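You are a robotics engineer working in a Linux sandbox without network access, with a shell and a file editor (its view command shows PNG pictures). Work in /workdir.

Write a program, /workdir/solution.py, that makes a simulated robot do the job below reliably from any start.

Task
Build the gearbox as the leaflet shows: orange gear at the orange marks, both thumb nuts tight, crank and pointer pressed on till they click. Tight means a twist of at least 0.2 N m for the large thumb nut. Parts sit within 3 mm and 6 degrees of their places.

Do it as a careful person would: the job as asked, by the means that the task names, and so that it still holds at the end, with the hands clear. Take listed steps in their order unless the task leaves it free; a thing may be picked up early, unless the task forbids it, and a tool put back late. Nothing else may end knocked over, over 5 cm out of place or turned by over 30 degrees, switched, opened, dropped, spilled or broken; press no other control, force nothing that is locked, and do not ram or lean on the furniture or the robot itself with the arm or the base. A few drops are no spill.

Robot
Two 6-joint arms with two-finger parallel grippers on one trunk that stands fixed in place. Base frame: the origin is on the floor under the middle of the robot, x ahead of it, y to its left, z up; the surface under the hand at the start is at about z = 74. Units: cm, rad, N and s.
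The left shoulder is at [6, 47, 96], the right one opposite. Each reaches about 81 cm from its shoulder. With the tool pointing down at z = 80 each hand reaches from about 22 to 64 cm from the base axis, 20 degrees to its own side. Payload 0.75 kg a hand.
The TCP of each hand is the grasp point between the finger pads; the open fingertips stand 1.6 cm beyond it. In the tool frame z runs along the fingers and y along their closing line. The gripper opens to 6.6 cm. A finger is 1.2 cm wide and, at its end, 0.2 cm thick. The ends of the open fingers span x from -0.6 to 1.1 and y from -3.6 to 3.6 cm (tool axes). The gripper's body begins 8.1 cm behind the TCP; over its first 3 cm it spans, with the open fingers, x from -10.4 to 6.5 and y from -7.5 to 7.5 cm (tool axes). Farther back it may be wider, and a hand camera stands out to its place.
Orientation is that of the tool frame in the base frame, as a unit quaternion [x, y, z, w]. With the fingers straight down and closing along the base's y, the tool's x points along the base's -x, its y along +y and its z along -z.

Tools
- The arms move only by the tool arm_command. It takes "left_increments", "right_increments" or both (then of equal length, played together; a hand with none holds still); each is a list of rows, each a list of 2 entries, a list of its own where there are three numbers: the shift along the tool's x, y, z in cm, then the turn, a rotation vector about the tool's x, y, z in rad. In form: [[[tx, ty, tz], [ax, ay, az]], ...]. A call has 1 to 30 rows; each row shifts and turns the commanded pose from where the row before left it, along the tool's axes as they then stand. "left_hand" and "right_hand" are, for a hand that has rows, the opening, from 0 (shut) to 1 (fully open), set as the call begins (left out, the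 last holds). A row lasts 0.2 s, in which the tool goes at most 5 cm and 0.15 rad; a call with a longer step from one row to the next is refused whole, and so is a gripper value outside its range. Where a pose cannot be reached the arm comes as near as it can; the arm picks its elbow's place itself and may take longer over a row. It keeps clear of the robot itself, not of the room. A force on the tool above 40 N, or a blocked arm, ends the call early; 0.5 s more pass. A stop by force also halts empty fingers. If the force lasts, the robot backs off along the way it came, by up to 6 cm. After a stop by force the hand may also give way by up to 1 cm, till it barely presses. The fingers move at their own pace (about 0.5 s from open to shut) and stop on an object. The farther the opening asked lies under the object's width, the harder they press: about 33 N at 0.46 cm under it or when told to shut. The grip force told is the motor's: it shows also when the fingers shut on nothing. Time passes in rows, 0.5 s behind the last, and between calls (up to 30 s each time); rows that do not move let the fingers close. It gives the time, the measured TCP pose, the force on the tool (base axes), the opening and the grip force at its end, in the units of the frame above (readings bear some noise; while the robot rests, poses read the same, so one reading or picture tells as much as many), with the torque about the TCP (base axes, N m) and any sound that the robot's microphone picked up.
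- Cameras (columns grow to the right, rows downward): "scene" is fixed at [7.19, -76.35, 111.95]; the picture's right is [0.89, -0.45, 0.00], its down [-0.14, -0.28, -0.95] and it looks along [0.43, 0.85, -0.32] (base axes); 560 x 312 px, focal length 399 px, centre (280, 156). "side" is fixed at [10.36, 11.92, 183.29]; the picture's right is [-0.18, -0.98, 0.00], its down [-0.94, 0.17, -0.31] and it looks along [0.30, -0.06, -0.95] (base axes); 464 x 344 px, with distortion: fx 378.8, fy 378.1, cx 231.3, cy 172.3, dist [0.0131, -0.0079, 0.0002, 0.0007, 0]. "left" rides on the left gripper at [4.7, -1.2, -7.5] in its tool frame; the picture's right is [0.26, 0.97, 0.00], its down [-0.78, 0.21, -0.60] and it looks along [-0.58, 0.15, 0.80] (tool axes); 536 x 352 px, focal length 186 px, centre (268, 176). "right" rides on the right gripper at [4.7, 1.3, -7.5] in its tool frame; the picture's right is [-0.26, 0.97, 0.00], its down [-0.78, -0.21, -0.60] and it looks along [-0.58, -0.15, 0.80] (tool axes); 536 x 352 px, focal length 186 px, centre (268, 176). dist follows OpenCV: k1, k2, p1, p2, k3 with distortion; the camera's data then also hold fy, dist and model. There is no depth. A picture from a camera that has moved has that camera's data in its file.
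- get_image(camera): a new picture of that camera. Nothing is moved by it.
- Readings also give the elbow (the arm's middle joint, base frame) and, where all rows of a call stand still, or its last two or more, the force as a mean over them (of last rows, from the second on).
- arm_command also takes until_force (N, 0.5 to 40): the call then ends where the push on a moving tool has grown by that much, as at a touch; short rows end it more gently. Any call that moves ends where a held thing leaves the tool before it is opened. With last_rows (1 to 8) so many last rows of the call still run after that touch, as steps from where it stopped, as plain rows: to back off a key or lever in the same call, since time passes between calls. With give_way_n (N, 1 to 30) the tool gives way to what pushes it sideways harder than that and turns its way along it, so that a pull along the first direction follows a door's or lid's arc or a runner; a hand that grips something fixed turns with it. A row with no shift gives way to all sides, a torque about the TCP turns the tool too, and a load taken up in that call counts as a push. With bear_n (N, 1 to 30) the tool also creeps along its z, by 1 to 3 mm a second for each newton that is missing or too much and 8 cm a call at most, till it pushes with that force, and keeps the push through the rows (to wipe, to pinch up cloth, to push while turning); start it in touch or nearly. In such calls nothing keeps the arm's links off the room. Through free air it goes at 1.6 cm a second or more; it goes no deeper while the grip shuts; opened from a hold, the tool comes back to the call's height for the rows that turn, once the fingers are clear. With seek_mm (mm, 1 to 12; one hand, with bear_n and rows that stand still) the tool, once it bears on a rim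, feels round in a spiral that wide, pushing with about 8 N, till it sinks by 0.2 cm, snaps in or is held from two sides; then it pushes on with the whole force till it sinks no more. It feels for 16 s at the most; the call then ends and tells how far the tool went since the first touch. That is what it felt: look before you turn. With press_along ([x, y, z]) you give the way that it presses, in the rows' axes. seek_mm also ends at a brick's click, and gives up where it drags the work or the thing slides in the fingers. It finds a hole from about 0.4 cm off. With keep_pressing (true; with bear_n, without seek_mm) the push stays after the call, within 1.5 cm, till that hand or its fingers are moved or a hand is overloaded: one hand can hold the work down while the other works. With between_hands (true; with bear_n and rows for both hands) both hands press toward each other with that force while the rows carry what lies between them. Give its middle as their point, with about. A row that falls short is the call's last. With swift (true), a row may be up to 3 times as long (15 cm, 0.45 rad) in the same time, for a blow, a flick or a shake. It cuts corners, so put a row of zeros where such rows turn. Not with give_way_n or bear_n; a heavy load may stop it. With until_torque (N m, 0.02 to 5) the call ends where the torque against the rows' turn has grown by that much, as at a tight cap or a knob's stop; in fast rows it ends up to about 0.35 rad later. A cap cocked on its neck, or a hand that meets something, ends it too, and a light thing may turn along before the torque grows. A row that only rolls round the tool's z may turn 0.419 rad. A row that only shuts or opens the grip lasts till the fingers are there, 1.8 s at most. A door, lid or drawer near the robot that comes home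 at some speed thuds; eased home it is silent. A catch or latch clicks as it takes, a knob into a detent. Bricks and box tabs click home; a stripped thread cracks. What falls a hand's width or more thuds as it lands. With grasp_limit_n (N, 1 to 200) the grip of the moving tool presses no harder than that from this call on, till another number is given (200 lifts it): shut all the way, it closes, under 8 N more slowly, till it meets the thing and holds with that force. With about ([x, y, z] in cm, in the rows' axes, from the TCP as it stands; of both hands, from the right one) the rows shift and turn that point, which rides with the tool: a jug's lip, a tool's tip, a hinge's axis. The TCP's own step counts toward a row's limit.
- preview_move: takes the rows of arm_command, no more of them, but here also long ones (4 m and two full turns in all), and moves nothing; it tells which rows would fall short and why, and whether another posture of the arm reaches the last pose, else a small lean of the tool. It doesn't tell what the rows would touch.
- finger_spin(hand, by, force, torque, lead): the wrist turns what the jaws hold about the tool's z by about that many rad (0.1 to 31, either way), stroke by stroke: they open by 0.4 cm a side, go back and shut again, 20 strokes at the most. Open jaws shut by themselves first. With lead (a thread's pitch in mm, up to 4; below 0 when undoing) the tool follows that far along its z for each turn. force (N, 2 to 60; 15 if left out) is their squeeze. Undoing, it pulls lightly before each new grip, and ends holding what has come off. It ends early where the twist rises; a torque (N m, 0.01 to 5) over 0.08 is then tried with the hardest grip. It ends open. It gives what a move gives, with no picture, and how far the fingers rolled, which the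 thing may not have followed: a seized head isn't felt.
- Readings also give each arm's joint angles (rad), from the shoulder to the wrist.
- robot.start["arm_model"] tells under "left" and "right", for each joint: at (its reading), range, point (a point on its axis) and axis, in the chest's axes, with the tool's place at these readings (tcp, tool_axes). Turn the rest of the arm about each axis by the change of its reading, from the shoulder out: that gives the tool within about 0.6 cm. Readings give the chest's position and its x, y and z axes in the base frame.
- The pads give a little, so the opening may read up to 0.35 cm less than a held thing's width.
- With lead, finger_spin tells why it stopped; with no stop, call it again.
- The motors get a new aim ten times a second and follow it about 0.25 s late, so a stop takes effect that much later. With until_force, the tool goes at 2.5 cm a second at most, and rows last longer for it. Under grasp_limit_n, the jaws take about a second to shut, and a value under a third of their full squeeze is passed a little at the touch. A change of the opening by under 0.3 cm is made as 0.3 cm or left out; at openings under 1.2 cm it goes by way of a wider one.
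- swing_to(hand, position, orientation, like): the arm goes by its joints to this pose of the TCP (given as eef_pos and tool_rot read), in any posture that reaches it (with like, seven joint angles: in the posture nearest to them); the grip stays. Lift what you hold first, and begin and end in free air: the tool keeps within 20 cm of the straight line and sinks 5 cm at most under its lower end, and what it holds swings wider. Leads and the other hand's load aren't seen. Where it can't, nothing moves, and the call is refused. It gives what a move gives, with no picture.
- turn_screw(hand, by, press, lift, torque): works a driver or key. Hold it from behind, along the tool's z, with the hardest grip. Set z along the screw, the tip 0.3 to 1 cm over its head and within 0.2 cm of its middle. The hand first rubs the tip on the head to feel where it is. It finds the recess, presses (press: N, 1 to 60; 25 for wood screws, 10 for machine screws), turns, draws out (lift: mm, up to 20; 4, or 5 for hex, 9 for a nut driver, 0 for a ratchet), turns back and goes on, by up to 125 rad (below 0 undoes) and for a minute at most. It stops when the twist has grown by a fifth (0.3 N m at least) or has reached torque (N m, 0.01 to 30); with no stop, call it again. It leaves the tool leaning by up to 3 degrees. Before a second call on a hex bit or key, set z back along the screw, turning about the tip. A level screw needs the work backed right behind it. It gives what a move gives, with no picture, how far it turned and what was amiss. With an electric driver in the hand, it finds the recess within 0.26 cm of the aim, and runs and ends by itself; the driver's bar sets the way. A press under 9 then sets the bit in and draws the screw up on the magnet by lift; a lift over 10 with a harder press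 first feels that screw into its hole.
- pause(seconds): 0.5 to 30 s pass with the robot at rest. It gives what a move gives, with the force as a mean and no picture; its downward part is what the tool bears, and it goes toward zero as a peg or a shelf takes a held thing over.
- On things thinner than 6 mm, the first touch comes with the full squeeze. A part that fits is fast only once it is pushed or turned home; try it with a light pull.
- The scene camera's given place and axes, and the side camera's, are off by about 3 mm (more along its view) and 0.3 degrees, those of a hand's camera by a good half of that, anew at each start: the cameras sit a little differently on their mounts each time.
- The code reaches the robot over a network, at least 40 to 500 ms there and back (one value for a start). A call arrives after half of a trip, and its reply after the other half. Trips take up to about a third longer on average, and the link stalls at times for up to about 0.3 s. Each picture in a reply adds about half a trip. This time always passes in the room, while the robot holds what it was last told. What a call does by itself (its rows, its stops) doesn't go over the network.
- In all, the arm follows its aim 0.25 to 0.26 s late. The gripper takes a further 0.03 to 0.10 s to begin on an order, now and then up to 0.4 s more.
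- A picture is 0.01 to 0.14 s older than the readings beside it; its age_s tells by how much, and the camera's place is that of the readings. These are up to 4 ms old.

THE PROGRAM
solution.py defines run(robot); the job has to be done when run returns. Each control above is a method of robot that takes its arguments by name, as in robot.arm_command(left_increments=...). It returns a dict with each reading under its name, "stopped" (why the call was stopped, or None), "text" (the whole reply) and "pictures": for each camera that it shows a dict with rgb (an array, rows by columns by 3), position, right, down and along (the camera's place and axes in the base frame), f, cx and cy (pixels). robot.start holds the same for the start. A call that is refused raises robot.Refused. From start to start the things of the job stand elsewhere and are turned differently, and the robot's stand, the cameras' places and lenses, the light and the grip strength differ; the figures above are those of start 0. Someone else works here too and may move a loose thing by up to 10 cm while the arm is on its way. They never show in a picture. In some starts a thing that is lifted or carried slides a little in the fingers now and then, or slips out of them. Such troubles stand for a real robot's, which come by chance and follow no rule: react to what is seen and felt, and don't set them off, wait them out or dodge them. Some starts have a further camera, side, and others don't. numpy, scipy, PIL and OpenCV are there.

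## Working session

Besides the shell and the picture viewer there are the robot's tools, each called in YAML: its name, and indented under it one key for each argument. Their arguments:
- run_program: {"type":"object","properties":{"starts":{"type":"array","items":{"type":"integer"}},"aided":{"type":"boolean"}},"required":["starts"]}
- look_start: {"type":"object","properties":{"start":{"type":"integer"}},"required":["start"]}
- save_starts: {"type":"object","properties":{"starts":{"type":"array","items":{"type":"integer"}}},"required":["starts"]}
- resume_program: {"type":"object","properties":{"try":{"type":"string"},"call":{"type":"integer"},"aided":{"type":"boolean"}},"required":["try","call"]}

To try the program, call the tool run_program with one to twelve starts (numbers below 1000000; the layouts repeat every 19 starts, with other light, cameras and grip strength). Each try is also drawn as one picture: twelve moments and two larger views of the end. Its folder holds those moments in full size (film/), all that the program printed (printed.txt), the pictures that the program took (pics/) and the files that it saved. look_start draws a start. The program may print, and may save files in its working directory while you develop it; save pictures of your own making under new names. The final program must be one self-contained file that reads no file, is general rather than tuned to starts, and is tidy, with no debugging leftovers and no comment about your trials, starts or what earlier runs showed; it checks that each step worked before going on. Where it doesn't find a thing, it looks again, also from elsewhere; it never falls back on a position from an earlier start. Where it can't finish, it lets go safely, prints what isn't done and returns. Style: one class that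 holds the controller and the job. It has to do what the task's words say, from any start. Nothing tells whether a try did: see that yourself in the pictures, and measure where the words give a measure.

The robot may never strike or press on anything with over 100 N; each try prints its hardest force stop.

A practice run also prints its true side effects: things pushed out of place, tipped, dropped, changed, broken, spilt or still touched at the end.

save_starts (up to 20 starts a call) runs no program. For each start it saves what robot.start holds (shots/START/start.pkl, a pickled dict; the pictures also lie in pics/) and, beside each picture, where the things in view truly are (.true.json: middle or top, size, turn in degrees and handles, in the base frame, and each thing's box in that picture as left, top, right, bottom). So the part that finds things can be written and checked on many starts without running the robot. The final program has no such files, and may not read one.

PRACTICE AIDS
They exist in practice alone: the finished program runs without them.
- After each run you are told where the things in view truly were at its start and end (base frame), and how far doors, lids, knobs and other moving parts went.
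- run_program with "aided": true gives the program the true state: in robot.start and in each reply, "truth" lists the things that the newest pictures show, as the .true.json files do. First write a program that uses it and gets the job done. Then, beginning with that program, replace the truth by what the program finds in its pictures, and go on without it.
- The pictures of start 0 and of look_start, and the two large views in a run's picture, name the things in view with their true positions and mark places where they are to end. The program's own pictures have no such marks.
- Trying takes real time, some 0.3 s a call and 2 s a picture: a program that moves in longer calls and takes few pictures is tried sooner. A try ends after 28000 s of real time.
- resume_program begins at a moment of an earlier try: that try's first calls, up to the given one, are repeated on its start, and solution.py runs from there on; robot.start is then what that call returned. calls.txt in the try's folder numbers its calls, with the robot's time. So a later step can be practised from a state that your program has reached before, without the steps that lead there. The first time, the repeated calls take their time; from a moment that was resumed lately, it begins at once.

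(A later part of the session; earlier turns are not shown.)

```bash
cd /workdir; cat src/b_shapes.py; cat src/f_plan.py
```

```text
# ---------------------------------------------------------------- the gripper and the parts

WIDEST = 6.6
TIP_HALF = .49
DECK, BRIDGE_TOP = 2.15, 8.13
POCKETS = (-6., -2., 2., 6.)
STUDS = (-10.2, 10.2)
STUD_TOP = 9.9
THREAD = .125 / (2 * np.pi)
TIGHT = .2
ROUND = np.radians(np.arange(0, 360, 10))
LEAFLET, LEAFLET_LEAN = (42., 29.7), .42
TILTS = np.radians([0, 8, 15, 22, 29, 36, 42, 47, 52])
ANY_TILTS = np.r_[TILTS, np.radians([60, 70, 80, 95, 110, -25, -45, -60, -75, -95])]


def finger(side, opening):
    """The solids of a finger: its tapering end, its bow and its root."""
    def section(left, right, inner, outer, z):
        return rectangle(left, right, side * (opening / 2 + inner), side * (opening / 2 + outer)), z
    return [solid('dark', section(-.13, .85, 0, .19, 1.61), section(-2.2, 2.12, .54, 2.73, -4.5)),
            solid('dark', section(-2.2, 2.4, .1, 2.7, -4.5), section(-2.2, 3.2, .1, 2.9, -5.5),
                  section(-2.2, 2.6, .1, 3., -6.5)),
            solid('dark', section(-2.2, 2.6, .1, 3., -6.3), section(-2.2, 2.2, .1, 4.2, -8.1))]


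HAND_BODY = [prism(None, rectangle(-3.5, 3.5, -7.5, 7.5), -12., -8.1),
             prism(None, rectangle(-10.4, -3, -2.6, 2.6), -14., -8.1),
             prism(None, rectangle(2.9, 6.5, -3.1, 3.1), -11., -6.5),
             cylinder(None, 4.2, -22., -12., count=8)]
HAND_CORNERS = np.vstack([part.points for part in HAND_BODY])
TRUNK = (12., 19.5)


def grips(points, width, headings=(0.,), tilts=TILTS, cost=0., axes=np.eye(3)):
    """Tool frames in a part's frame, with the lowest corner of the fingertips at the level of a point.

    The points, headings and tilts are in the given axes (rows), of which the third is up.
    """
    found = []
    for point in points:
        for heading in headings:
            for tilt in tilts:
                rot = leaning(heading, tilt)
                along = np.clip(tilt, -.33, .33)
                place = point + UP * (TIP_HALF - abs(along)) * abs(math.sin(tilt)) - rot @ (FINGERTIP + [along, 0, 0])
                found.append(Record(frame=frame(rot=np.transpose(axes)) @ frame(place, rot), width=width, least=width, tilt=tilt, cost=cost))
    return found


def shape(colour, edges, bulk, holds=(), rests=(), symmetry=0, teeth=None, stable=(0,), looks=None, level=.2, tumbles=()):
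    """A kind of part.

    Symmetry counts its like positions about z (0: round). Rests are ways it can lie, stable those it is set down in.
    Holds are grips to fit it with, tumbles grips to turn it over with.
    """
    points = np.vstack([part.points for part in bulk])
    centre = (points.min(0) + points.max(0)) / 2
    rests = [aligning(np.array(down) / np.linalg.norm(down), -UP) for down in [-UP, *rests]]
    return Record(colour=colour, edges=edges, bulk=bulk, grips=holds, tumbles=tumbles, symmetry=symmetry, teeth=teeth,
                  rests=rests, stable=[rests[k] for k in stable], level=TABLE + level,
                  looks=looks or [part for part in edges if part.shows], points=points, cloud=cloud(bulk, .8),
                  centre=centre, radius=np.linalg.norm(points - centre, axis=1).max())


def gear_shape(colour, count, low, height, pinion):
    pitch, high = count / 8, low + .78
    core = [cylinder(colour, .472, 0, height, chamfer=.09, count=16), cylinder(colour, .736, 1.6, 5.95, count=16)]
    if pinion:
        core.append(cylinder(colour, 1.45, high, high + 1.05, count=16, sigma=np.inf))
    tooth = np.array([(pitch + r, side * w) for r, w in ((-.4, .18), (0, .13), (.22, .06)) for side in (-1, 1)])
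    teeth = [prism(colour, tooth @ about_z(2 * np.pi * k / count)[:2, :2], low, high) for k in range(count)]
    lying = [(low + .1, 0, -pitch + .2), (height - high, 0, pitch - .2)]
    return shape(colour, core + [cylinder(colour, pitch - .31, low, high)] + teeth,
                 core + [cylinder(colour, pitch + .1, low, high, count=16)],
                 grips([(0, 0, height - 1.4)], .95, tilts=ANY_TILTS), lying, stable=[2 if count < 12 else 1],
                 teeth=Record(count=count, radius=pitch + .05, level=(low + high) / 2),
                 looks=core + [cylinder(colour, pitch + .03, low, high, count=16)])


def base_shape():
    block = solid('dark', (rounded(11.7, 4.18, .4), DECK), (rounded(11.75, 4.26, .4), .45), sigma=(1, 4))
    marks = [solid('dark', (rectangle(-11.22, -7.8, side * 1.98, side * 3.66), DECK), sign=-1, shows='orange')
             for side in (-1, 1)]
    studs = [cylinder(None, .42, DECK, STUD_TOP, (x, 0), count=8) for x in STUDS]
    return shape('dark', [block] + marks, [prism('dark', rectangle(-11.7, 11.7, -4.2, 4.2), .1, DECK)] + studs, symmetry=1, level=.1)


def bearing_shape():
    seal = [solid('seal', (ring(1.13), .8)), solid('seal', (ring(.67), .8), sign=-1)]
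    return shape('seal', seal, [cylinder(None, 1.3, 0, .8, count=12)], grips([(0, 0, .5)], 2.6), level=.7)


def sleeve_shape():
    body = [cylinder('slate', .79, 0, 5, chamfer=.05, shows='dark')]
    return shape('dark', body, [cylinder('dark', .79, 0, 5, count=12)], grips([(0, 0, 3.3)], 1.6, tilts=ANY_TILTS), [(1, 0, 0)])


def bridge_shape():
    holes = [(ring(1.33, (x, 0)), 1.) for x in POCKETS] + [(ring(.44, (x, 0)), 1.) for x in STUDS]
    edges = [solid('white', (rounded(11.62, 1.81, .43), 1.))] + [solid('white', hole, sign=-1, sigma=2) for hole in holes]
    return shape('white', edges, [prism('white', rectangle(-11.6, 11.6, -1.8, 1.8), 0, 1)],
                 grips([(0, 0, .1)], 3.6, tilts=TILTS[:7]) + grips([(-4, 0, .1), (4, 0, .1)], 3.6, tilts=TILTS[:6], cost=3),
                 symmetry=2, level=1.1)


def nut_shape():
    body = cylinder('blue', 1.31, 0, 1.3, chamfer=.08, sigma=1.5)
    tumbles = [Record(frame=frame([0, 0, .75], leaning(0, tilt)) @ frame(.35 * UP - FINGERTIP), width=2.65, least=2.65, tilt=tilt, cost=cost)
               for tilt, cost in ((-1.57, 0), (-1.3, 1), (1.57, 6), (-1., 8), (-.7, 10))]
    return shape('blue', [body, solid('blue', (ring(.55), 1.3), sign=-1)], [cylinder('blue', 1.31, 0, 1.3, count=12)],
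                 grips([(0, 0, .3)], 2.65, tilts=TILTS[:6]), [(1, 0, 0)], stable=(0, 1), tumbles=tumbles)


def crank_shape():
    arm = np.vstack([ring(.7, count=16), ring(.66, (2.41, 0), 16)])
    parts = [cylinder('orange', .94, 0, 1.59, chamfer=.05), prism('orange', arm, 1.15, 1.57),
             cylinder('dark', .61, 1.57, 3.73, (2.41, 0), chamfer=.06)]
    sides = [(0, side, .11) for side in (-1, 1)]
    holds = grips([(0, 0, .4)], 1.9, (0, np.pi), TILTS[:6])
    holds += grips([(1.06, 0, .8)], 4.05, (np.pi / 2, -np.pi / 2), np.r_[TILTS, np.radians([58, 65, 78, 90, -45, -52, -58, -65, -78, -90])])
    return shape('orange', parts, parts, holds, sides + [(1.15, 0, -2.15), (-2.13, 0, 2.7)], symmetry=1, stable=(1, 2))


def pointer_shape():
    parts = [cylinder('red', .937, 0, 1.58, chamfer=.04), prism('red', np.vstack([ring(.937), [2.57, 0]]), 1.2, 1.58)]
    holds = grips([(0, 0, .45)], 1.9, np.radians([0, 20, -20, 180, 160, 200]))
    flanks = [np.array([math.cos(1.2), side * math.sin(1.2), 0]) for side in (1, -1)]
    tumbles = grips([(0, 0, -.8)], 1.9, ROUND[::3], (-.35, .5), axes=DOWN)
    for down in flanks:
        axes = [UP, np.cross(UP, down), -down]
        tumbles += grips([(.3, 0, -.35)], 1.9, [0], (-.3, -.15), axes=axes) + grips([(.3, 0, -.35)], 1.9, [np.pi], [.25], 1., axes)
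    return shape('red', parts, parts, holds, [UP, (1.2, 0, -1.63), *flanks], symmetry=1, tumbles=tumbles)

    # ------------------------------------------------------------ planning

    def obstacles(self, without=None):
        found = [apply(self.pose_of(part), part.shape.cloud) for part in self.parts
                 if part.pose is not None and part is not without and not any(part is hand.held for hand in self.hands)]
        if self.leaflet is not None:
            sheet = np.mgrid[-LEAFLET[0] / 2 - 1:LEAFLET[0] / 2 + 1.1:2, 0:LEAFLET[1] + 1.5:2, 1:2].reshape(3, -1).T
            found.append(apply(self.leaflet, sheet))
        return np.vstack(found)

    def posture_cost(self, hand, poses):
        """How awkward tool poses, and those just above them, are for an arm; infinite out of reach."""
        cost = 3 * np.arccos(np.clip(-poses[..., 2, 2], -1, 1)) ** 2
        for lift in (0, 2.5):
            q, distance = joints_for(hand.shoulder - lift * UP, poses)
            _, lean, _, roll, pitch, twist = np.moveaxis(q, -1, 0)
            fine = (24 < distance) & (distance < STRETCH) & (.32 < pitch) & (pitch < 2.05) & (np.abs(roll) < 2.5)
            fine &= (np.abs(twist) < 2.85) & (lean < 1.15)
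            cost = cost + np.where(fine, .06 * np.maximum(distance - 56, 0) ** 2 + .06 * twist ** 2 + .15 * roll ** 2
                                   + 3 * np.maximum(.65 - pitch, 0) ** 2, np.inf)
        x, y, z = np.moveaxis(poses[..., :3, :3] @ HAND_CORNERS.T + poses[..., :3, 3:], -2, 0)
        clear = (z > TABLE + .5) & (np.hypot(x, np.maximum(np.abs(y) - TRUNK[0], 0)) > TRUNK[1])
        return np.where(clear.all(-1), cost, np.inf)

    def shun_cost(self, poses):
        """What it costs that tool poses are like those of grips that came to nothing."""
        return sum(1.2 * np.exp(4 * ((poses[..., :3, :3] * rot).sum((-2, -1)) - 3)) for rot in self.shunned)

    def contact_cost(self, pose, opening, points, graze):
        """How near the hand comes to the table and to the points; infinite if it touches, or its fingertips more than graze them."""
        points = apply(inverse(pose), points[np.linalg.norm(points - pose[:3, 3], axis=1) < 24])
        fingers = finger(-1, opening) + finger(1, opening)
        cost = 0.
        for part in fingers + HAND_BODY:
            fine = part is fingers[0] or part is fingers[3]
            gap = apply(pose, part.points)[:, 2].min() - TABLE + .3 * fine
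            if len(points):
                gap = min(gap, depth_in(part, points).min())
            gap = gap * 4 + .3 if fine else gap
            if gap < .5 - 4 * graze * fine:
                return np.inf
            cost += max(0, 2 - gap) ** 2
        return cost

    def best_pose(self, costs, poses, opening, points, graze=0.):
        """The whole cost and the number of the best of the tool poses, whose postures cost so much."""
        best = np.inf, None
        for number in np.argsort(costs):
            if costs[number] >= best[0]:
                break
            cost = costs[number] + self.contact_cost(poses[number], opening, points, graze)
            if cost < best[0]:
                best = cost, number
        return best

    def alike(self, part, pose):
        """The poses in which a part lies just as in this one."""
        count = part.shape.symmetry or 24
        return np.array([spun(pose, 2 * np.pi * k / count) for k in range(count)])

    def lying(self, part):
        """A loose part's pose, raised as far as it is thought to reach into the table."""
        pose = self.pose_of(part)
        return shifted(pose, UP * max(0, TABLE - apply(pose, part.shape.points)[:, 2].min()))

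    def resting(self, kind, rot, spot, level=TABLE):
        return frame(np.r_[spot[:2] - (rot @ kind.centre)[:2], level - (kind.points @ rot[2]).min()], rot)

    def free_places(self, part, rots):
        """Poses with these orientations in which the part would rest on the bare table, clear of all else."""
        others, found = self.obstacles(part)[:, :2], []
        along, across, gap = (2, 3, 1.5) if part is self.bridge else (5, 6, 2.5)
        for spot in np.mgrid[22:64:along, -40:50:across].reshape(2, -1).T:
            if self.on_table(self.wood, ring(2, spot, 8)).min() < .3:
                continue
            near = others[np.linalg.norm(others - spot, axis=1) < part.shape.radius + 3]
            for rot in rots:
                pose = self.resting(part.shape, rot, spot)
                own = apply(pose, part.shape.cloud[::5])[:, :2]
                if self.on_table(self.wood, own).min() > .3 and np.linalg.norm(own[:, None] - near, axis=2).min(initial=9) > gap:
                    found.append(pose)
        return found

    def stopovers(self, part):
        """Places where the part could be set down to be gripped anew, each as the poses that lie alike."""
        headings = ROUND[:18] if part is self.bridge else ROUND[::3]
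        rots = [about_z(heading) @ rest for rest in part.shape.stable
                for heading in headings[:1 if rest[2, 2] > .99 and not part.shape.symmetry else None]]
        return [self.alike(part, pose) for pose in self.free_places(part, rots)]

    def plan(self, part, targets):
        """The first grip on the cheapest way to one of the targets, straight or by way of the table."""
        options = [(hand, grip) for hand in self.hands for grip in part.shape.grips]
        places = [self.alike(part, self.lying(part)), np.array(targets)]
        points = self.obstacles(part)
        postures, exact, cost = {}, {}, np.zeros((len(options), 0))
        for more in (False, True):
            places += self.stopovers(part) if more else []
            for place in range(cost.shape[1], len(places)):
                for hand in self.hands:
                    mine = [k for k, option in enumerate(options) if option[0] is hand]
                    tools = places[place][None] @ np.array([options[k][1].frame for k in mine])[:, None]
                    costs = self.posture_cost(hand, tools) + self.shun_cost(tools) * (place == 0)
                    postures.update({(k, place): row for k, row in zip(mine, costs)})
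                cost = np.c_[cost, [postures[k, place].min() + options[k][1].cost / 2 for k in range(len(options))]]
            while True:
                total, way = cheapest_way(cost)
                unsure = [edge for edge in way if edge not in exact]
                if not unsure:
                    break
                for k, place in unsure:
                    grip = options[k][1]
                    value, exact[k, place] = self.best_pose(postures[k, place], places[place] @ grip.frame, grip.width + .9, points)
                    cost[k, place] = value + grip.cost / 2
            if total < REGRIP + .5:
                break
        if not way:
            return None
        (k, _), (_, place) = way[:2]
        hand, grip = options[k]
        return Record(cost=total, hand=hand, grip=grip, take=places[0][exact[k, 0]] @ grip.frame, final=place == 1, targets=places[place])

    def plan_tumble(self, part):
        """The easiest of the grips that turn a part over."""
        points, plans = self.obstacles(part), []
        for hand in self.hands:
            for grip in part.shape.tumbles:
                takes = self.alike(part, self.lying(part)) @ grip.frame
                costs = np.where(np.abs(takes[:, 2, 1]) < .3, self.posture_cost(hand, takes) + self.shun_cost(takes), np.inf)
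                cost, number = self.best_pose(costs + grip.cost, takes, grip.width + .9, points)
                if number is not None:
                    plans.append(Record(cost=cost, hand=hand, grip=grip, take=takes[number], final=False))
        return min(plans, key=lambda plan: plan.cost, default=None)

    def plan_fetch(self, part):
        """The easiest grip across a part's hub from any side, even askew, which is good enough to move it elsewhere."""
        pose, hub, points = self.lying(part), part.shape.grips[0], self.obstacles(part)
        level = apply(hub.frame, FINGERTIP)[2]
        place = apply(pose, [0, 0, np.clip(part.shape.centre[2], level - .1, level + .3)])
        rots = np.array([about_z(heading) @ turn([slope, 0, 0]) @ leaning(0, tilt)
                         for heading in ROUND for slope in (0, -.17, .17, -.33, .33) for tilt in np.radians(np.arange(-50, 51, 5))])
        takes = np.array([frame(place - rot @ FINGERTIP, rot) for rot in rots if abs(rot[:, 1] @ pose[:3, 2]) < .35])
        best = Record(cost=np.inf)
        for hand in self.hands:
            costs = self.posture_cost(hand, takes) + self.shun_cost(takes) + 15 * (takes[:, :3, 1] @ pose[:3, 2]) ** 2
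            for number in np.argsort(costs):
                if costs[number] >= best.cost:
                    break
                x, y, z = (apply(inverse(takes[number]) @ pose, part.shape.cloud) - FINGERTIP).T
                width = max(hub.width, 2 * np.abs(y[(np.abs(x) < .9 - .3 * z) & (z < .2)]).max(initial=0))
                cost = costs[number] + width - hub.width + self.contact_cost(takes[number], width + .9, points, .1)
                if cost < best.cost and width < WIDEST - 1:
                    grip = Record(frame=inverse(pose) @ takes[number], width=width, least=hub.width, tilt=0.)
                    best = Record(cost=cost, hand=hand, grip=grip, take=takes[number], final=False)
        return best if np.isfinite(best.cost) else None

    def obstacles_later(self, part):
        """What will stand in the way of taking a part when the gearbox is all but built."""
        built = [apply(self.pose_of(self.base) @ step.seat, step.parts[0].shape.cloud) for step in self.steps()[:-2]]
        return np.vstack([self.obstacles(part)] + built)

    def handy(self, part, pose, points, most):
        """Whether a part that lies at a pose among these points can be taken in a fitting grip, for less than a cost."""
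        takes = np.vstack([self.alike(part, pose) @ grip.frame for grip in part.shape.grips])
        opening = max(grip.width for grip in part.shape.grips) + .9
        return any(self.best_pose(self.posture_cost(hand, takes), takes, opening, points)[0] < most for hand in self.hands)

    def plan_put(self, hand, targets):
        """The best of the targets for the held part, as it is held."""
        tools = targets @ inverse(hand.held.pose)
        costs = self.posture_cost(hand, tools) + self.shun_cost(tools)
        number = self.best_pose(costs, tools, hand.opening + .9, self.obstacles(), graze=.3)[1]
        return None if number is None else targets[number]

    def around(self, seat, holds, without=None):
        """For each hand and grip, the tool poses all round a seat's axis, going clockwise, and what each costs."""
        points = self.obstacles(without)
        for hand in self.hands:
            for grip in holds:
                poses = np.array([spun(seat, -angle) @ grip.frame for angle in ROUND])
                costs = self.posture_cost(hand, poses)
                for k in np.flatnonzero(np.isfinite(costs)):
                    costs[k] += self.contact_cost(shifted(poses[k], .4 * UP), grip.width + 1., points, .3)
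                yield hand, grip, poses, costs

    def plan_strokes(self, nut, seat):
        """The hand, the grip and the first angle of the longest easy turn about a seat, and the length of that turn."""
        best = -np.inf, None
        for hand, grip, _, costs in self.around(self.pose_of(self.base) @ seat, nut.shape.grips, nut):
            for first in range(len(ROUND)):
                run = np.roll(costs, -first)[:21]
                values = 4 * np.log(ROUND[5:21]) - np.maximum.accumulate(run)[5:]
                if values.max() > best[0]:
                    best = values.max(), Record(hand=hand, grip=grip, opening=grip.width + 1.1, first=ROUND[first], sweep=ROUND[5 + values.argmax()])
        if best[1] is None:
            raise Unfinished(f'no hand can turn the {nut.name}')
        return best[1]

    def plan_press(self, pose, top):
        """The hand and the tool's orientation that can best press on a part at this pose, so high over its underside."""
        best = np.inf, None
        for hand, grip, poses, costs in self.around(pose, grips([(0, 0, top)], .6, tilts=np.r_[TILTS, .07, .2])):
            costs = costs + 4 * grip.tilt + .2 * np.abs(joints_for(hand.shoulder, poses)[0] - hand.joints).sum(1)
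            if costs.min() < best[0]:
                best = costs.min(), Record(hand=hand, like=poses[costs.argmin(), :3, :3])
        if best[1] is None:
            raise Unfinished('no hand can press the part home')
        return best[1]
```

```bash
cd /workdir; cat src/e_find.py
```

```text
    # ------------------------------------------------------------ finding

    def ground(self, view, pixel, level):
        """Where a pixel's ray meets a level."""
        camera = view.camera
        ray = camera[:3, :3] @ np.r_[(pixel - view.centre) / view.f, 1]
        return camera[:3, 3] + ray * (level - camera[2, 3]) / min(ray[2], -1e-3)

    def known_pixels(self, view, without=None):
        """For each pixel the number of the colour that known parts should give it."""
        out = np.zeros(view.free.shape, np.uint8)
        for part in sorted(self.in_view(view, 70.), key=lambda part: 0 if part.seat is None else part.seat[2, 3]):
            if without is None or without is not part and without is not part.parent:
                drawn = paint(view, part.shape.looks, inverse(view.camera) @ self.pose_of(part), out.shape)
                out[drawn > 0] = drawn[drawn > 0]
        return out

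    def in_range(self, view, place):
        """Whether a place is over the table, not behind the leaflet, and seen near and steeply enough to tell things apart."""
        ray = view.camera[:3, 3] - place
        if self.leaflet is not None:
            eye, point = apply(inverse(self.leaflet), [view.camera[:3, 3], place])
            if point[2] < 0 < eye[2] and abs(eye[0] + (point - eye)[0] * eye[2] / (eye - point)[2]) < LEAFLET[0] / 2 + 2:
                return False
        return np.linalg.norm(ray) < min(46, 1.75 * ray[2]) and (AREA[0] < place[:2]).all() and (place[:2] < AREA[1]).all()

    def blobs(self, view, kind):
        """Windows on the patches of a part's colour that no known part accounts for; notes which pixels can tell."""
        known = self.known_pixels(view, self.base if kind is self.base.shape else None)
        backdrops = [None] + ['dark'] * (kind.colour != 'dark') + ['white'] * bool(kind.level > TABLE + 2 * DECK)
        view.usable = (view.free > 0) & ~grown(~np.isin(known, [COLOURS.index(colour) for colour in backdrops]), 3)
        for colour in {'yellow', 'green', 'blue', 'orange', 'white' if kind is self.base.shape else 'blue'}:
            if all(part.shows != colour for part in kind.looks):
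                view.usable &= ~view.masks[colour][0]
        floor = view.masks['wood'][0] | view.masks['pale' if kind.colour in ('dark', 'white') else 'grey'][0] | grown(known, 2)
        found = []
        for mask in view.masks[kind.colour]:
            mask = mask & view.usable
            joined = cv2.morphologyEx(mask.astype(np.uint8), cv2.MORPH_CLOSE if kind.colour == 'seal' else cv2.MORPH_OPEN, np.ones((2, 2)))
            _, labels, boxes, middles = cv2.connectedComponentsWithStats(joined)
            for label in np.flatnonzero(boxes[1:, 4] > 25) + 1:
                place = self.ground(view, middles[label], kind.level + .7)
                seen = apply(inverse(view.camera), place)
                size = 2 * kind.radius * view.f / seen[2]
                if not (self.in_range(view, place) and .25 < boxes[label, 2:4].max() / size < 2.4):
                    continue
                blob = filled(grown(labels == label, 1) & mask, kind.colour == 'seal') & view.usable
                around = grown(blob, 6) & ~grown(blob, 3) & (view.free > 0)
                if floor[around].sum() < .55 * around.sum():
                    continue
                width = min(1.1 * boxes[label, 2:4].max() + size, 700)
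                zoom, corner = 90 / width, middles[label] - width / 2
                cut = lambda picture: cv2.warpAffine(picture.astype(np.float32), np.c_[zoom * np.eye(2), (.5 - corner) * zoom - .5], (90, 90))
                others = {COLOURS.index(part.shows): cut(view.masks[part.shows][0]) for part in kind.looks
                          if part.shows not in (None, kind.colour)}
                found.append(Record(view=view, corner=corner, zoom=zoom, mask=cut(blob), usable=cut(view.usable) > .5, others=others,
                                    place=place, pixel=middles[label], middle=middle_of(cut(blob)),
                                    whole=(view.free[grown(blob, 2)] > 0).all() and not (blob[0].any() or blob[:, [0, -1]].any())))
        return found

    def likeness(self, kind, blob, pose):
        """How well a part at a pose covers a blob, and how far the blob's middle lies from that of its picture."""
        drawn = paint(blob.view, kind.looks, inverse(blob.view.camera) @ pose, blob.mask.shape, blob.corner, blob.zoom)
        own = drawn == COLOURS.index(kind.colour)
        seen = own & blob.usable
        if not seen.any():
            return 0., np.zeros(2)
        both = blob.mask[seen].sum()
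        value = both / (max(seen.sum(), .6 * own.sum()) + blob.mask.sum() - both)
        for number, mask in blob.others.items():
            patch = (drawn == number) & blob.usable
            value *= .7 + .3 * (mask[patch].sum() + 3) / (patch.sum() + 5)
        return value, (blob.middle - middle_of(seen)) / blob.zoom

    def guesses(self, kind, blob):
        """For each way that a part can lie, the two poses that look most like a blob."""
        found, steps = [], 48 if kind.radius > 8 else 20
        for number, rest in enumerate(kind.rests):
            trials = []
            for step in range(1 if abs(rest[2, 2]) > .99 and not kind.symmetry else steps // (kind.symmetry or 1)):
                pose = self.resting(kind, about_z(2 * np.pi * step / steps) @ rest, blob.place, kind.level)
                for _ in range(3):
                    value, miss = self.likeness(kind, blob, pose)
                    pose = shifted(pose, blob.place - self.ground(blob.view, blob.pixel - miss, kind.level + .7))
                    if value < .1:
                        break
                trials.append(Record(value=value - .05 * (number > 0), pose=pose, centre=apply(pose, kind.centre),
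                                     upright=number == 0, view=blob.view))
            found += sorted(trials, key=lambda trial: -trial.value)[:2]
        return sorted(found, key=lambda trial: -trial.value)

    def candidates(self, views, kind):
        """Where the pictures show something like a part of this kind that isn't known, the likeliest first."""
        found = [self.guesses(kind, blob)[0] for view in views for blob in self.blobs(view, kind)]
        found, places = sorted((one for one in found if one.value > .45), key=lambda one: -one.value), []
        for one in found:
            near = [place for place in places if np.linalg.norm((place.centre - one.centre)[:2]) < max(2.6, kind.radius)]
            if not near:
                one.values = {}
                places.append(one)
            (near or [one])[0].values.setdefault(id(one.view), one.value - .45)
        return sorted(places, key=lambda place: -sum(list(place.values.values())[:3]))

    def votes(self, kind, pose, views, slack):
        """For each picture that can tell, how well it shows the part at a pose or within the slack of it, and its blob."""
        found = []
        for view in views:
            to_camera = inverse(view.camera) @ pose
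            centre = apply(to_camera, kind.centre)
            if centre[2] < 5:
                continue
            pixel, scale, trials = project(view, centre[None])[0], centre[2] / view.f, []
            for blob in view.blobs:
                if np.linalg.norm(blob.pixel - pixel) * scale < .8 * kind.radius + 2 * slack:
                    shift = view.camera[:3, :2] @ self.likeness(kind, blob, pose)[1] * scale
                    value = self.likeness(kind, blob, shifted(pose, shift))[0] * math.exp(-.15 * shift @ shift / slack ** 2)
                    trials.append((value, blob))
            if trials:
                value, blob = max(trials, key=lambda trial: trial[0])
                found.append((max(value, .25), 1. if blob.whole else .4, blob))
            elif (pick(view.usable.view(np.uint8), project(view, apply(to_camera, kind.points[::7]))[None], 0) > 0).mean() > .9:
                found.append((.25, .5, None))
        return found

    def recognise(self, views, kind, slack):
        """The poses in which the pictures agree that a part of this kind lies that isn't known, the likeliest first."""
        for view in views:
            view.blobs = self.blobs(view, kind)

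        def score(pose):
            votes = sorted(vote[:2] for vote in self.votes(kind, pose, views, slack))
            votes = np.array(votes[len(votes) > 2:] + [(.4, .2)])
            lowest = apply(pose, kind.points)[:, 2].min() - kind.level
            return votes[:, 0] @ votes[:, 1] / votes[:, 1].sum() - .06 * max(0, abs(lowest) - .3) ** 2 / slack

        ways = .2 * math.sqrt(kind.radius) * np.eye(3)[:2 if kind is self.base.shape else 3]
        slides = [lambda pose, size, way=way: shifted(pose, size * way) for way in ways]
        turns = [lambda pose, size, axis=axis: turned(pose, size * axis, apply(pose, kind.centre)) for axis in .2 * np.eye(3)]
        left, found = sorted((blob for view in views for blob in view.blobs), key=lambda blob: (not blob.whole, blob.zoom)), []
        while left:
            starts = [(score(one.pose) - .03 * (not one.upright), one) for one in self.guesses(kind, left.pop(0)) if one.value > .35]
            trials = []
            for value, one in sorted(starts, key=lambda start: -start[0])[:4]:
                if value > max(.36, max(start[0] for start in starts) - .12):
                    value, pose = climb(score, one.pose, slides + turns[2:])
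                    trials.append(Record(value=value - .03 * (not one.upright), pose=pose, rests=True))
                    if kind is not self.base.shape and .45 < value < .8:
                        value, pose = climb(score, pose, slides + turns)
                        trials.append(Record(value=value - .09, pose=pose, rests=False))
            best = max(trials, key=lambda trial: trial.value, default=None)
            if best and best.value > (.38 if kind is self.base.shape else .48):
                seen = [blob for value, _, blob in self.votes(kind, best.pose, views, slack) if value > .5]
                best.centre, best.views = apply(best.pose, kind.centre), len(seen)
                found.append(best)
                if best.value > .62:
                    left = [blob for blob in left if not any(blob.view is other.view and np.linalg.norm(blob.pixel - other.pixel) < 8 for other in seen)]
        return apart(sorted(found, key=lambda one: -(one.value - .4) * min(one.views, 4) ** .5), max(2, .8 * kind.radius))

    def bores(self, view):
        """The round dark spots in a picture that could top a standing sleeve: their places, and how well its outline fits."""
        cell, size = .125, 560
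        corner = np.r_[view.camera[:2, 3] - cell * size / 2, TABLE + 5.2]
        lens = np.array([[view.f, 0, view.centre[0]], [0, view.f, view.centre[1]], [0, 0, 1]])
        plane = lens @ (inverse(view.camera) @ frame(corner, cell * np.eye(3)))[:3, [0, 1, 3]]
        usable = (view.free > 0) & ~grown(self.known_pixels(view), 2) & view.masks['dull'][0]
        darkness, usable = (cv2.warpPerspective(picture.astype(np.float32), plane, (size, size), flags=cv2.WARP_INVERSE_MAP | cv2.INTER_LINEAR)
                            for picture in (view.maps['dark'], usable))
        rim = cv2.circle(np.zeros((11, 11), np.uint8), (5, 5), 5, 1)
        depth = (cv2.blur(darkness, (5, 5)) - cv2.dilate(darkness, rim)) * (cv2.blur(usable, (5, 5)) > .6)
        rows, columns = np.nonzero((depth > .12) & (depth == cv2.dilate(depth, np.ones((9, 9), np.uint8))))
        found = []
        for place in corner + cell * np.c_[columns, rows, 0 * rows]:
            to_camera = inverse(view.camera) @ frame(place - 5 * UP)
            if self.in_range(view, place):
                value = outline_match(view, outline(view, self.sleeves[0].shape.edges[:1], to_camera, 1.5), to_camera, 3)
                found += [Record(place=place, value=value, eye=view.camera[:3, 3])] * bool(value > .4)
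        return found

    def standing(self, views, kind, slack):
        """The poses in which the pictures agree that the bore of a standing sleeve shows, the likeliest first."""
        spots, found = [view.bores for view in views if kind is self.sleeves[0].shape], []
        for place in (spot.place for seen in spots for spot in seen):
            away = lambda spot: np.linalg.norm(spot.place - place)
            near = [spot for spot in (min(seen, key=away) for seen in spots if seen) if away(spot) < 3 * slack]
            rays = np.array([(spot.place - spot.eye) / np.linalg.norm(spot.place - spot.eye) for spot in near])
            across = np.eye(3) - rays[:, None] * rays[..., None]
            gaps = np.array([spot.place - place for spot in near])[..., None]
            shift = np.linalg.solve(across.sum(0) + np.diag([0, 0, 2 * slack]), (across @ gaps).sum(0))
            agree = np.exp(-.5 * np.square(across @ (gaps - shift) / slack).sum((1, 2)))
            pose = frame(place + shift[:, 0] - 5 * UP)
            found.append(Record(value=agree @ [spot.value ** 2 for spot in near] - shift[2, 0] ** 2, views=len(near),
                                pose=pose, centre=apply(pose, kind.centre), rests=True))
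        return apart(sorted((one for one in found if one.value > .3), key=lambda one: -one.value), 1.5)

    def sight(self, view, part, pose):
        """Takes a recognised pose as a rough measurement, and fits the outline from there."""
        ray = (pose - self.pose_of(view.hand.camera))[:3, 3]
        self.pin(part, view.hand.camera, pose, [.3, .3, 2.5, .25, .25, .1], aligning(UP, unit(ray)))
        view.camera = self.pose_of(view.hand.camera)
        self.correct(view, [part], 12, .4, self.likeliest_step(view, part))

    def map_table(self, view):
        """Notes for each square centimetre of the table that is in sight whether it shows wood or something pale."""
        seen = apply(inverse(view.camera), GRID)
        near = np.flatnonzero((seen[:, 2] > 5) & (np.linalg.norm(seen, axis=1) < 55))
        pixels = np.round(project(view, seen[near])).astype(int)
        inside = (pixels >= 0).all(1) & (pixels < view.free.shape[::-1]).all(1)
        near, (u, v) = near[inside], pixels[inside].T
        clear = (view.free[v, u] > 0) & ~grown(self.known_pixels(view), 3)[v, u]
        near, u, v = near[clear], u[clear], v[clear]
        self.wood[near] += .5 * (2. * view.masks['wood'][0][v, u] - 1 - self.wood[near])
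        self.paper[near] += .5 * (view.masks['pale'][0][v, u] - self.paper[near])

    def on_table(self, values, points):
        """What a map of the table holds at these points."""
        cells = np.clip(np.round(points[..., :2] - AREA[0]).astype(int), 0, AREA[1] - AREA[0] - 1)
        return values.reshape(AREA[1] - AREA[0])[cells[..., 0], cells[..., 1]]

    def vacate(self, part):
        """Takes it that a part leaves bare table behind, unless its patch on the map is as large as a tray."""
        patches = cv2.connectedComponents((self.wood.reshape(AREA[1] - AREA[0]) < .4).astype(np.uint8))[1].ravel()
        for patch in set(self.on_table(patches, apply(self.pose_of(part), part.shape.cloud))) - {0}:
            if np.sum(patches == patch) < 130:
                self.wood[patches == patch] = .6

    def find_leaflet(self):
        """Finds the leaflet's lower edge, behind the base, with wood before it and paper behind it."""
        along = np.arange(-20, 21, 2.)
        strips = [np.array([(x, y) for x in depths for y in ys]) for depths, ys in (
            ((-2, -1), along), ((1, 2), along), ((1, 2, 3), (-24, -23, 23, 24)))]
        places = self.pose_of(self.base)[:2, 3] + np.mgrid[10:34:.5, -18:18].reshape(2, -1).T
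        best = 0.
        for heading in np.radians(np.arange(-40, 41, 2)):
            before, behind, beside = (places[:, None] + strip @ about_z(heading)[:2, :2].T for strip in strips)
            scores = self.on_table(self.wood, before).mean(1) + self.on_table(self.paper - self.wood, behind).mean(1) / 2
            scores += .3 * self.on_table(self.wood, beside).mean(1)
            if scores.max() > best:
                best, place, yaw = scores.max(), places[scores.argmax()], heading
        if best > .9:
            self.leaflet = frame([*place, TABLE], about_z(yaw) @ about_y(LEAFLET_LEAN) @ np.array([[0, 0, -1], [-1, 0, 0], [0, 1, 0]]))

    def face(self, hand, target, distance, heading=0., tilt=0.):
        self.travel(hand, self.clear_pose(hand, self.viewing(hand, target, distance, heading, tilt)), None if hand.held else WIDEST)

    def view_of(self, hand, target, distance, heading=0., tilt=0.):
        for _ in range(2):
            self.face(hand, target, distance, heading, tilt)
            view = self.look(hand)
            if not self.base_moved(hand):
                break
        self.map_table(view)
        view.bores = self.bores(view)
        return view

    def look_again(self, hand, part):
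        """Looks at a part on the base from another side, which tells its height from its distance."""
        place = self.pose_of(part)[:3, 3]
        sight = lambda pose: unit(apply(pose, hand.camera.pose[:3, 3]) - place)
        before = sight(self.pose_of(hand))
        ray = before @ self.pose_of(self.base)[:3, :3]
        self.cov[part.at, part.at][:3, :3] += np.outer(ray, ray) * .3 ** 2
        self.view_of(hand, place, 17., *min(SIDES, key=lambda side: sight(self.viewing(hand, place, 17., *side)) @ before))

    def base_moved(self, hand):
        """Makes sure of the base if the last picture didn't show it where it was, and tells whether that was needed."""
        if not unseen(self.base):
            return False
        self.face(hand, self.base.pose[:3, 3], 28., .4)
        self.look(hand)
        if unseen(self.base, .55):
            self.may_have_moved(40.)
            self.find_base(hand)
        return True

    def find_base(self, hand):
        """Finds the base in this hand's pictures, however far it or the arm is from where it was thought to be."""
        spots = [] if self.base.pose is None else [self.base.pose[:2, 3]]
        for x, y in spots + [(47, 0), (52, 12), (40, 12), (40, -12), (52, -12), (30, 0)]:
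            self.face(hand, np.array([x, y, TABLE]), 31., .6)
            view = self.photograph(hand)
            for found in self.recognise([view], self.base.shape, 1.)[:1]:
                if self.base.pose is None:
                    self.assume(self.base, found.pose, [4, 4, .01, .001, .001, .3])
                self.sight(view, self.base, found.pose)
                if (self.base.support or 0) > .6:
                    return
                self.may_have_moved(40.)
        raise Unfinished('the base was not found')

    def missing(self, kind=None):
        return [part for part in self.parts if part.pose is None and (kind is None or part.shape is kind)]

    def lose(self, part):
        self.vacate(part)
        part.last, part.pose, part.parent, part.seat = apply(self.pose_of(part), part.shape.centre), None, None, None

    def inspect(self, kind, place, shift=0., raised=False):
        """Looks at a place closely from several sides, and takes over the parts of a kind that it recognises."""
        hand, views = self.hands[int(place[1] < 0)], []
        for heading, tilt in ((.6, .45), (-.6, .25), (0, -.15), (1.2, .55)):
            views.append(self.view_of(hand, place, 21., heading + .3 * shift, tilt - .2 * shift))
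            if len(views) > 1 and (self.adopt(views, kind, place, raised) or raised and not self.missing(kind)):
                return

    def adopt(self, views, kind, place, raised):
        """Takes over the parts of a kind that the pictures agree on. True if one of them is near the place.

        They are sought on the table or, if raised, on the gearbox at the place's level.
        """
        sought = Record(**{**vars(kind), 'level': place[2]}) if raised else kind
        found = [one for one in self.standing(views, sought, .35) if one.value > .65 and one.views > 1]
        found = found or [one for one in self.recognise(views, sought, .4) if one.value > .55 and one.views > 1]
        found, there = [one for one in found if not raised or self.over_base(one.centre, .5)], False
        for part, one in zip(self.missing(kind), found):
            tilt, supports = .03 if one.rests and not kind.teeth else .12, []
            self.assume(part, one.pose, [.25, .25, .25, tilt, tilt, .1])
            for view in views:
                self.set_joints(view.hand, view.joints)
                self.correct(view, [part], 7)
                supports.append(.6 if part.support is None else part.support)
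            if min(one.value, .8) + np.mean(sorted(supports)[-2:]) < 1.25:
                part.pose = None
            there |= part.pose is not None and np.linalg.norm(one.centre - place) < kind.radius + 2
        return there

    def search(self, spots, views=(), shift=0.):
        """Takes pictures of spots on the table, each from a heading, and inspects what looks like a missing part."""
        views = list(views)
        for x, y, heading in spots:
            hand = self.hands[int(y < 0)]
            views.append(self.view_of(hand, np.array([x, y, TABLE]), 31., heading))
            del views[-1].maps, views[-1].rgb
        for kind in {id(part.shape): part.shape for part in self.missing()}.values():
            most = len(self.missing(kind)) + 3
            for place in self.standing(views, kind, .7)[:most] + self.candidates(views, kind)[:most]:
                known = [apply(self.pose_of(part), part.shape.centre) for part in self.parts if part.pose is not None]
                if self.missing(kind) and np.linalg.norm(known - place.centre, axis=1).min() > 2:
                    self.inspect(kind, place.centre, shift)

    def survey(self, shift=0., views=()):
        spots = [(30, 8, .4), (46, 22, 0), (62, 22, 0), (66, 40, 0), (56, 58, .3), (45, 42, 0), (34, 58, .2), (24, 46, 0), (28, 32, .3)]
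        self.search([(x + 5 * shift, y + 4 * shift if side > 0 else min(8 - y, -2) - 4 * shift, heading + .4 * shift)
                     for side in (1, -1) for x, y, heading in spots], views, shift)

    def over_base(self, place, margin):
        return depth_in(self.base.shape.bulk[0], apply(inverse(self.pose_of(self.base)), [place]) * [1, 1, 0] + UP)[0] < margin

    def search_gearbox(self, kind, shift=0.):
        """Looks for a coloured part that may have fallen on the bridge or on the deck."""
        for height, along in product([BRIDGE_TOP] * (self.bridge.seat is not None) + [DECK], (-6, 6)):
            if self.missing(kind) and kind.colour not in ('dark', 'white'):
                self.inspect(kind, apply(self.pose_of(self.base), [along, 0, height]), shift, raised=True)

    def find_lost(self):
        """Looks for the parts that have gone from their places, near these places."""
        for part in self.missing():
            if part.last is not None and self.over_base(part.last, 2.):
                self.search_gearbox(part.shape)
            for reach in (0, 9):
                if part.pose is None and part.last is not None:
                    x, y = np.clip(part.last[:2], (24, -55), (66, 65))
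                    self.search([(x - reach, y, .5), (x + reach, y, -.3), (x, y - reach, 0), (x, y + reach, .5)][:4 if reach else 2])
            part.last = None

    def get_ready(self):
        """Learns how the cameras and joints sit, and where the base, the leaflet and the parts are."""
        views = []
        for hand in self.hands:
            self.park(hand)
            self.fit_mount(hand)
        for hand in self.hands[::-1]:
            self.find_base(hand)
            place = self.base.pose[:3, 3].copy()
            for ahead, distance, heading, tilt in ((14, 31, .6, .35), (0, 25, .9, .1), (0, 25, 0, 0), (0, 25, .5, .6)):
                views.append(self.view_of(hand, place + [ahead, 0, 0], distance, heading, tilt))
                del views[-1].maps, views[-1].rgb
                if ahead:
                    self.find_leaflet()
        self.survey(views=views)
        self.find_leaflet()
```

```bash
cd /workdir; cat src/g_hand.py
```

```text
    # ------------------------------------------------------------ handling

    def dropped(self, hand):
        part, hand.held = hand.held, None
        self.lose(part)
        raise Setback(f'the {part.name} slipped out of the fingers')

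    def may_slide(self, hand, amount=1.):
        """Allows for the held part having slid and swivelled between the fingertips."""
        self.loosen(hand.held, amount * np.array([.06, .02, .06, .008, .035, .015]), FINGERTIP - .5 * UP)

    def may_have_moved(self, amount=1.):
        """Allows for the base having been pushed along the table."""
        self.loosen(self.base, amount * np.array([.1, .1, 0, 0, 0, .01]))

    def check_hold(self, hand, amount=1.):
        """Looks at the held part, and finds it anew if it has slid or swivelled far between the fingertips."""
        part = hand.held
        if hand.opening < .4:
            self.dropped(hand)
        self.may_slide(hand, amount)
        view = self.look(hand)
        if unseen(part, .6):
            pose, support, down = part.pose, part.support, -self.pose_of(hand)[2, :3] * [1, 0, 1]
            self.refit(view, part, [shifted(turned(part.pose, [0, angle, 0], FINGERTIP - .5 * UP), slide * down)
                                    for slide in (0, .3, -.3) for angle in np.r_[0, np.arange(-.8, .81, .16 / part.shape.radius ** .5)]])
            self.may_slide(hand, 2.)
            self.correct(view, [part], 10)
            if unseen(part, min(.7, support + .3)):
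                part.pose, part.support = pose, support
        return view

    def arrived(self, hand, goal, point, tolerance):
        """Whether a point that rides on the tool is within a tolerance (x, y, z) of where goal() has it."""
        return np.linalg.norm((apply(goal(), point) - apply(self.pose_of(hand), point)) / tolerance) < 1

    def steer(self, hand, goal, point, tolerance, tries=4, looks=True):
        for _ in range(tries):
            self.move(hand, goal(), 4., free=True)
            if looks:
                self.check_hold(hand, .3) if hand.held else self.look(hand)
            if self.arrived(hand, goal, point, tolerance):
                return

    def grasp_pose(self, part, plan):
        like = plan.take[:3, :3] if part.shape.symmetry == 0 else None
        poses = [tool_for(pose, inverse(plan.grip.frame), like) for pose in self.alike(part, self.pose_of(part))[:2]]
        return max(poses[:max(1, part.shape.symmetry)], key=lambda pose: np.trace(pose[:3, :3].T @ plan.take[:3, :3]))

    def expect(self, hand, part):
        self.look(hand)
        self.confirm(part)

    def confirm(self, part):
        """Gives up a part that the last picture didn't show where it was, and those of its kind that went with it."""
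        if unseen(part) and not (part.shape.colour == 'dark' and part.parent is self.base):
            for other in self.parts:
                if other.shape is part.shape and other.seat is None and unseen(other):
                    self.lose(other)
            raise Setback(f'the {part.name} is not where it was')

    def shut_on(self, hand, part, grip):
        self.set_jaws(hand, 0)
        if not grip.least - .6 < hand.opening < grip.width + .3:
            self.set_jaws(hand, min(WIDEST, max(grip.width, hand.opening) + 1.1))
            self.rise(hand, 3.)
            self.lose(part)
            raise Setback(f'the fingers missed the {part.name}')

    def grasp(self, part, plan):
        hand, width = plan.hand, plan.grip.width
        above = lambda height: lambda: shifted(self.grasp_pose(part, plan), height * UP)
        self.takes.append(plan.take[:3, :3])
        self.travel(hand, above(5)(), min(WIDEST, width + (2. if part.shape.teeth else 1.1)))
        self.loosen(part, [.2, .2, .05, .02, .02, .02])
        self.expect(hand, part)
        self.steer(hand, above(2 if part.shape.teeth else 1.3), FINGERTIP, [.25, .25, .5])
        self.steer(hand, above(0), FINGERTIP, [.13, .13, .09], looks=False)
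        self.expect(hand, part)
        if not self.arrived(hand, above(0), FINGERTIP, [.17, .17, .12]):
            self.steer(hand, above(0), FINGERTIP, [.13, .13, .09], looks=False)
        if not self.arrived(hand, above(0), FINGERTIP, [.6, .6, .45]):
            raise Setback(f'the fingers did not get to the {part.name}')
        self.shut_on(hand, part, plan.grip)
        self.vacate(part)
        hand.held, part.seat = part, None
        self.attach(part, hand, [.04, .12, .04, .015, .02, .02])
        part.pose = turned(part.pose, np.cross([0, 1, 0], part.pose[:3, 2]) * part.pose[1, 2], FINGERTIP)

    def take(self, part, plan):
        self.grasp(part, plan)
        hand, start = plan.hand, self.pose_of(plan.hand)
        self.rise(hand, 2.5, 3.)
        if self.pose_of(hand)[2, 3] < start[2, 3] + 1.2:
            self.move(hand, start)
            self.let_go(Record(hand=hand, part=part, parent=None), [.1, .1, .1, .04, .04, .04])
            self.may_have_moved(2.)
            raise Setback(f'the {part.name} is stuck')
        self.check_hold(hand)

    def aim_at(self, hand, targets, parent=None):
        """Chooses among the targets, which ride with a parent, and returns how the held part is to be put there."""
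        target = self.plan_put(hand, targets)
        if target is None:
            return None
        return Record(hand=hand, part=hand.held, parent=parent, like=(target @ inverse(hand.held.pose))[:3, :3],
                      seat=target if parent is None else inverse(self.pose_of(parent)) @ target)

    def seat_of(self, put):
        return put.seat if put.parent is None else self.pose_of(put.parent) @ put.seat

    def carrying_pose(self, put, height, aside=np.zeros(3)):
        target = shifted(self.seat_of(put), height * UP + aside)
        return tool_for(target, put.part.pose, put.like if put.part.shape.symmetry == 0 else None)

    def height(self, put):
        return (self.pose_of(put.part) - self.seat_of(put))[2, 3]

    def carry(self, put, height, aside=np.zeros(3)):
        for _ in range(2):
            self.travel(put.hand, self.carrying_pose(put, height, aside))
            self.may_have_moved()
            self.check_hold(put.hand)
            if put.parent is None or not self.base_moved(put.hand):
                return
        self.travel(put.hand, self.carrying_pose(put, height, aside))

    def hover(self, put, height, tolerance=.08, tries=4, aside=lambda: np.zeros(3)):
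        goal = lambda: self.carrying_pose(put, height, aside())
        self.steer(put.hand, goal, put.part.pose[:3, 3], [tolerance, tolerance, .2], tries)

    def work(self, put, aim, twist, wiggle, force=2., turns=2):
        """Twists the hand and what it holds to and fro and leads them round a small circle, under a push."""
        hand, count = put.hand, 8 * turns
        start = shifted(aim, UP * ((self.pose_of(hand) - aim)[2, 3] - .04))
        middle, poses = apply(start, hand.held.pose[:3, 3] if hand.held else FINGERTIP), []
        for row in range(1, count + 2):
            phase, size = min(row, count) * np.pi / 4, wiggle * min(1, row / 4, max(0, count - row) / 3)
            poses.append(shifted(turned(start, twist * math.sin(phase) * UP, middle), size * np.array([math.cos(phase), math.sin(phase), 0])))
        path = joints_for(hand.shoulder, np.array(poses), STRETCH + .6)[0]
        hand.push = -force * UP
        return self.follow(hand, path, push=hand.push)

    def lower(self, put, height, stride=.3, twist=0., wiggle=0., tries=3, aside=np.zeros(3)):
        """Lowers the held part to a height over its seat, working it loose where it sticks. False if it stays stuck."""
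        aim, level, stalls = self.carrying_pose(put, 0, aside), self.height(put), []
        while True:
            level = max(height, level - stride)
            self.move(put.hand, shifted(aim, level * UP), max(1.5, 2 * stride))
            lag = self.height(put) - level
            if lag > .2 or lag > .1 and put.hand.force[2] > 4:
                if len(stalls) == tries or len(stalls) > 1 and stalls[-2] < min(.45, self.height(put) + .08):
                    return False
                stalls.append(self.height(put))
                self.work(put, aim, twist, wiggle * len(stalls))
                level = self.height(put)
            elif level == height:
                return True

    def press(self, put, height, most, wiggle=0., force=4.):
        """Pushes the held part straight down to a height over its seat or to a click, as hard as it takes up to the most."""
        hand, rot, stuck, drift = put.hand, self.pose_of(put.hand)[:3, :3], 0, np.zeros(3)
        for _ in range(24):
            before = self.height(put)
            level = max(height - .08, before - .3)
            aim = frame(self.seat_of(put)[:3, 3] + level * UP + drift - rot @ put.part.pose[:3, 3], rot)
            if not self.move(hand, aim, 2., push=-force * UP):
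                return
            if wiggle and before - self.height(put) < .1 and not self.work(put, aim, 0, wiggle, force, 1):
                return
            sunk = before - self.height(put)
            if not hand.held:
                self.loosen(put.part, [.04, .04, .02, .01, .01, .01])
                self.may_have_moved(.2)
                self.look(hand)
                if unseen(put.part, .3):
                    return
            if self.height(put) > .35:
                drift = np.clip(drift + (self.seat_of(put) - self.pose_of(put.part))[:3, 3] * [.5, .5, 0], -.35, .35)
            stuck = stuck + 1 if sunk < .05 and force >= most else 0
            if self.height(put) < height + .17 * (sunk < .05 and force > 18) or stuck > 1 or self.clicked:
                return
            force = np.clip(force + (3.5 if sunk < .05 else np.clip((before - sunk - level) / self.give(hand), -8, 3.5)), 3, most)

    def touching(self, plan, place, height=0.):
        """The tool pose with the lowest corners of the fingertips at a height over a place."""
        corner = FINGERTIP + [np.clip(-3.5 * plan.like[2, 0], -TIP_HALF, TIP_HALF), 0, 0]
        return frame(place + height * UP - plan.like @ corner, plan.like)

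    def reach_over(self, put, plan, place, opening):
        """Brings the fingertips over a place on a part."""
        put.hand = plan.hand
        goal, now = self.touching(plan, place, 1.), self.pose_of(plan.hand)
        if plan.hand.synced and np.linalg.norm(goal[:3, 3] - now[:3, 3]) < 3 and np.abs(goal - now)[:3, :3].max() < .3:
            self.move(plan.hand, goal, opening=opening)
        else:
            self.travel(plan.hand, goal, opening)
        self.expect(plan.hand, put.part)

    def touch(self, plan, place):
        """Sets the fingertips on a place, and returns the tool's pose for that."""
        self.steer(plan.hand, lambda: self.touching(plan, place(), .3), FINGERTIP, [.11, .11, .3], 3)
        aim = self.touching(plan, place())
        self.move(plan.hand, aim, 2., push=-2 * UP)
        return aim

    def tamp(self, plan, place, forces, wiggle=0.):
        """Presses with the fingertips on a place, with one force after the other until something clicks."""
        hand, aim = plan.hand, self.touch(plan, place)
        for force in forces:
            if not self.lean(hand, -force * UP) or not self.work(plan, aim, 0, wiggle, force, 1) or self.clicked:
                break
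        self.lean(hand, NO_PUSH)
        self.rise(hand, .5)
        self.may_have_moved(.5)

    def let_go(self, put, sigmas, about=None):
        hand = put.hand
        self.attach(put.part, put.parent, np.zeros(6))
        self.loosen(put.part, sigmas, about)
        hand.held = None
        if hand.push[2] < -4:
            self.lean(hand, -3 * UP, 3)
        self.set_jaws(hand, min(WIDEST, hand.opening + 1.))

    def set_down(self, hand, targets=()):
        """Sets the held part down on the bare table: at one of the targets, else as it rests best, else as it is held."""
        tried = []

        def aim(places):
            places = [place for place in places if all(np.linalg.norm((place - other)[:2, 3]) > 7 for other in tried)]
            return self.aim_at(hand, shifted_all(places, .1)) if places else None

        for _ in range(3):
            put = aim(targets) or aim([place for alike in self.stopovers(hand.held) for place in alike])
            put = put or aim(self.free_places(hand.held, [leaning(heading, .1) @ hand.held.pose[:3, :3] for heading in ROUND[::3]]))
            if put is None:
                break
            self.carry(put, 2.)
            self.hover(put, .6, .3, 2)
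            if self.height(put) < 1.3:
                self.lower(put, -.5, .25, tries=0)
                self.let_go(put, [.1, .1, .1, .04, .04, .04])
                self.rise(hand, 4.)
                return
            tried.append(put.seat)
        raise Unfinished(f'there is no place to set the {hand.held.name} down')

    def rearrange(self, part, turn_over=False):
        """Moves a part that no fitting grip can get at to the open table; one that lies the wrong way up is left to topple."""
        tumble = self.plan_tumble(part) if turn_over or tilt_of(self.pose_of(part)) > 1 else None
        plan, rot = tumble or self.plan_fetch(part), self.pose_of(part)[:3, :3]
        if plan is None:
            raise Unfinished(f'the {part.name} cannot be taken as it lies')
        self.take(part, plan)
        if tumble:
            rot = leaning(0, .88 if plan.grip.tilt <= 0 else -.7) @ part.pose[:3, :3]
        places = self.free_places(part, [about_z(heading) @ rot for heading in ROUND[::3]])
        easy = [pose for pose in places if 27 < np.linalg.norm(pose[:2, 3] - plan.hand.shoulder[:2]) < 46 and abs(pose[1, 3]) > 20]
        later = self.obstacles_later(part)
        self.set_down(plan.hand, [pose for pose in easy if tumble or self.handy(part, pose, later, 2.5)] or easy or places)
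        self.lose(part)
```

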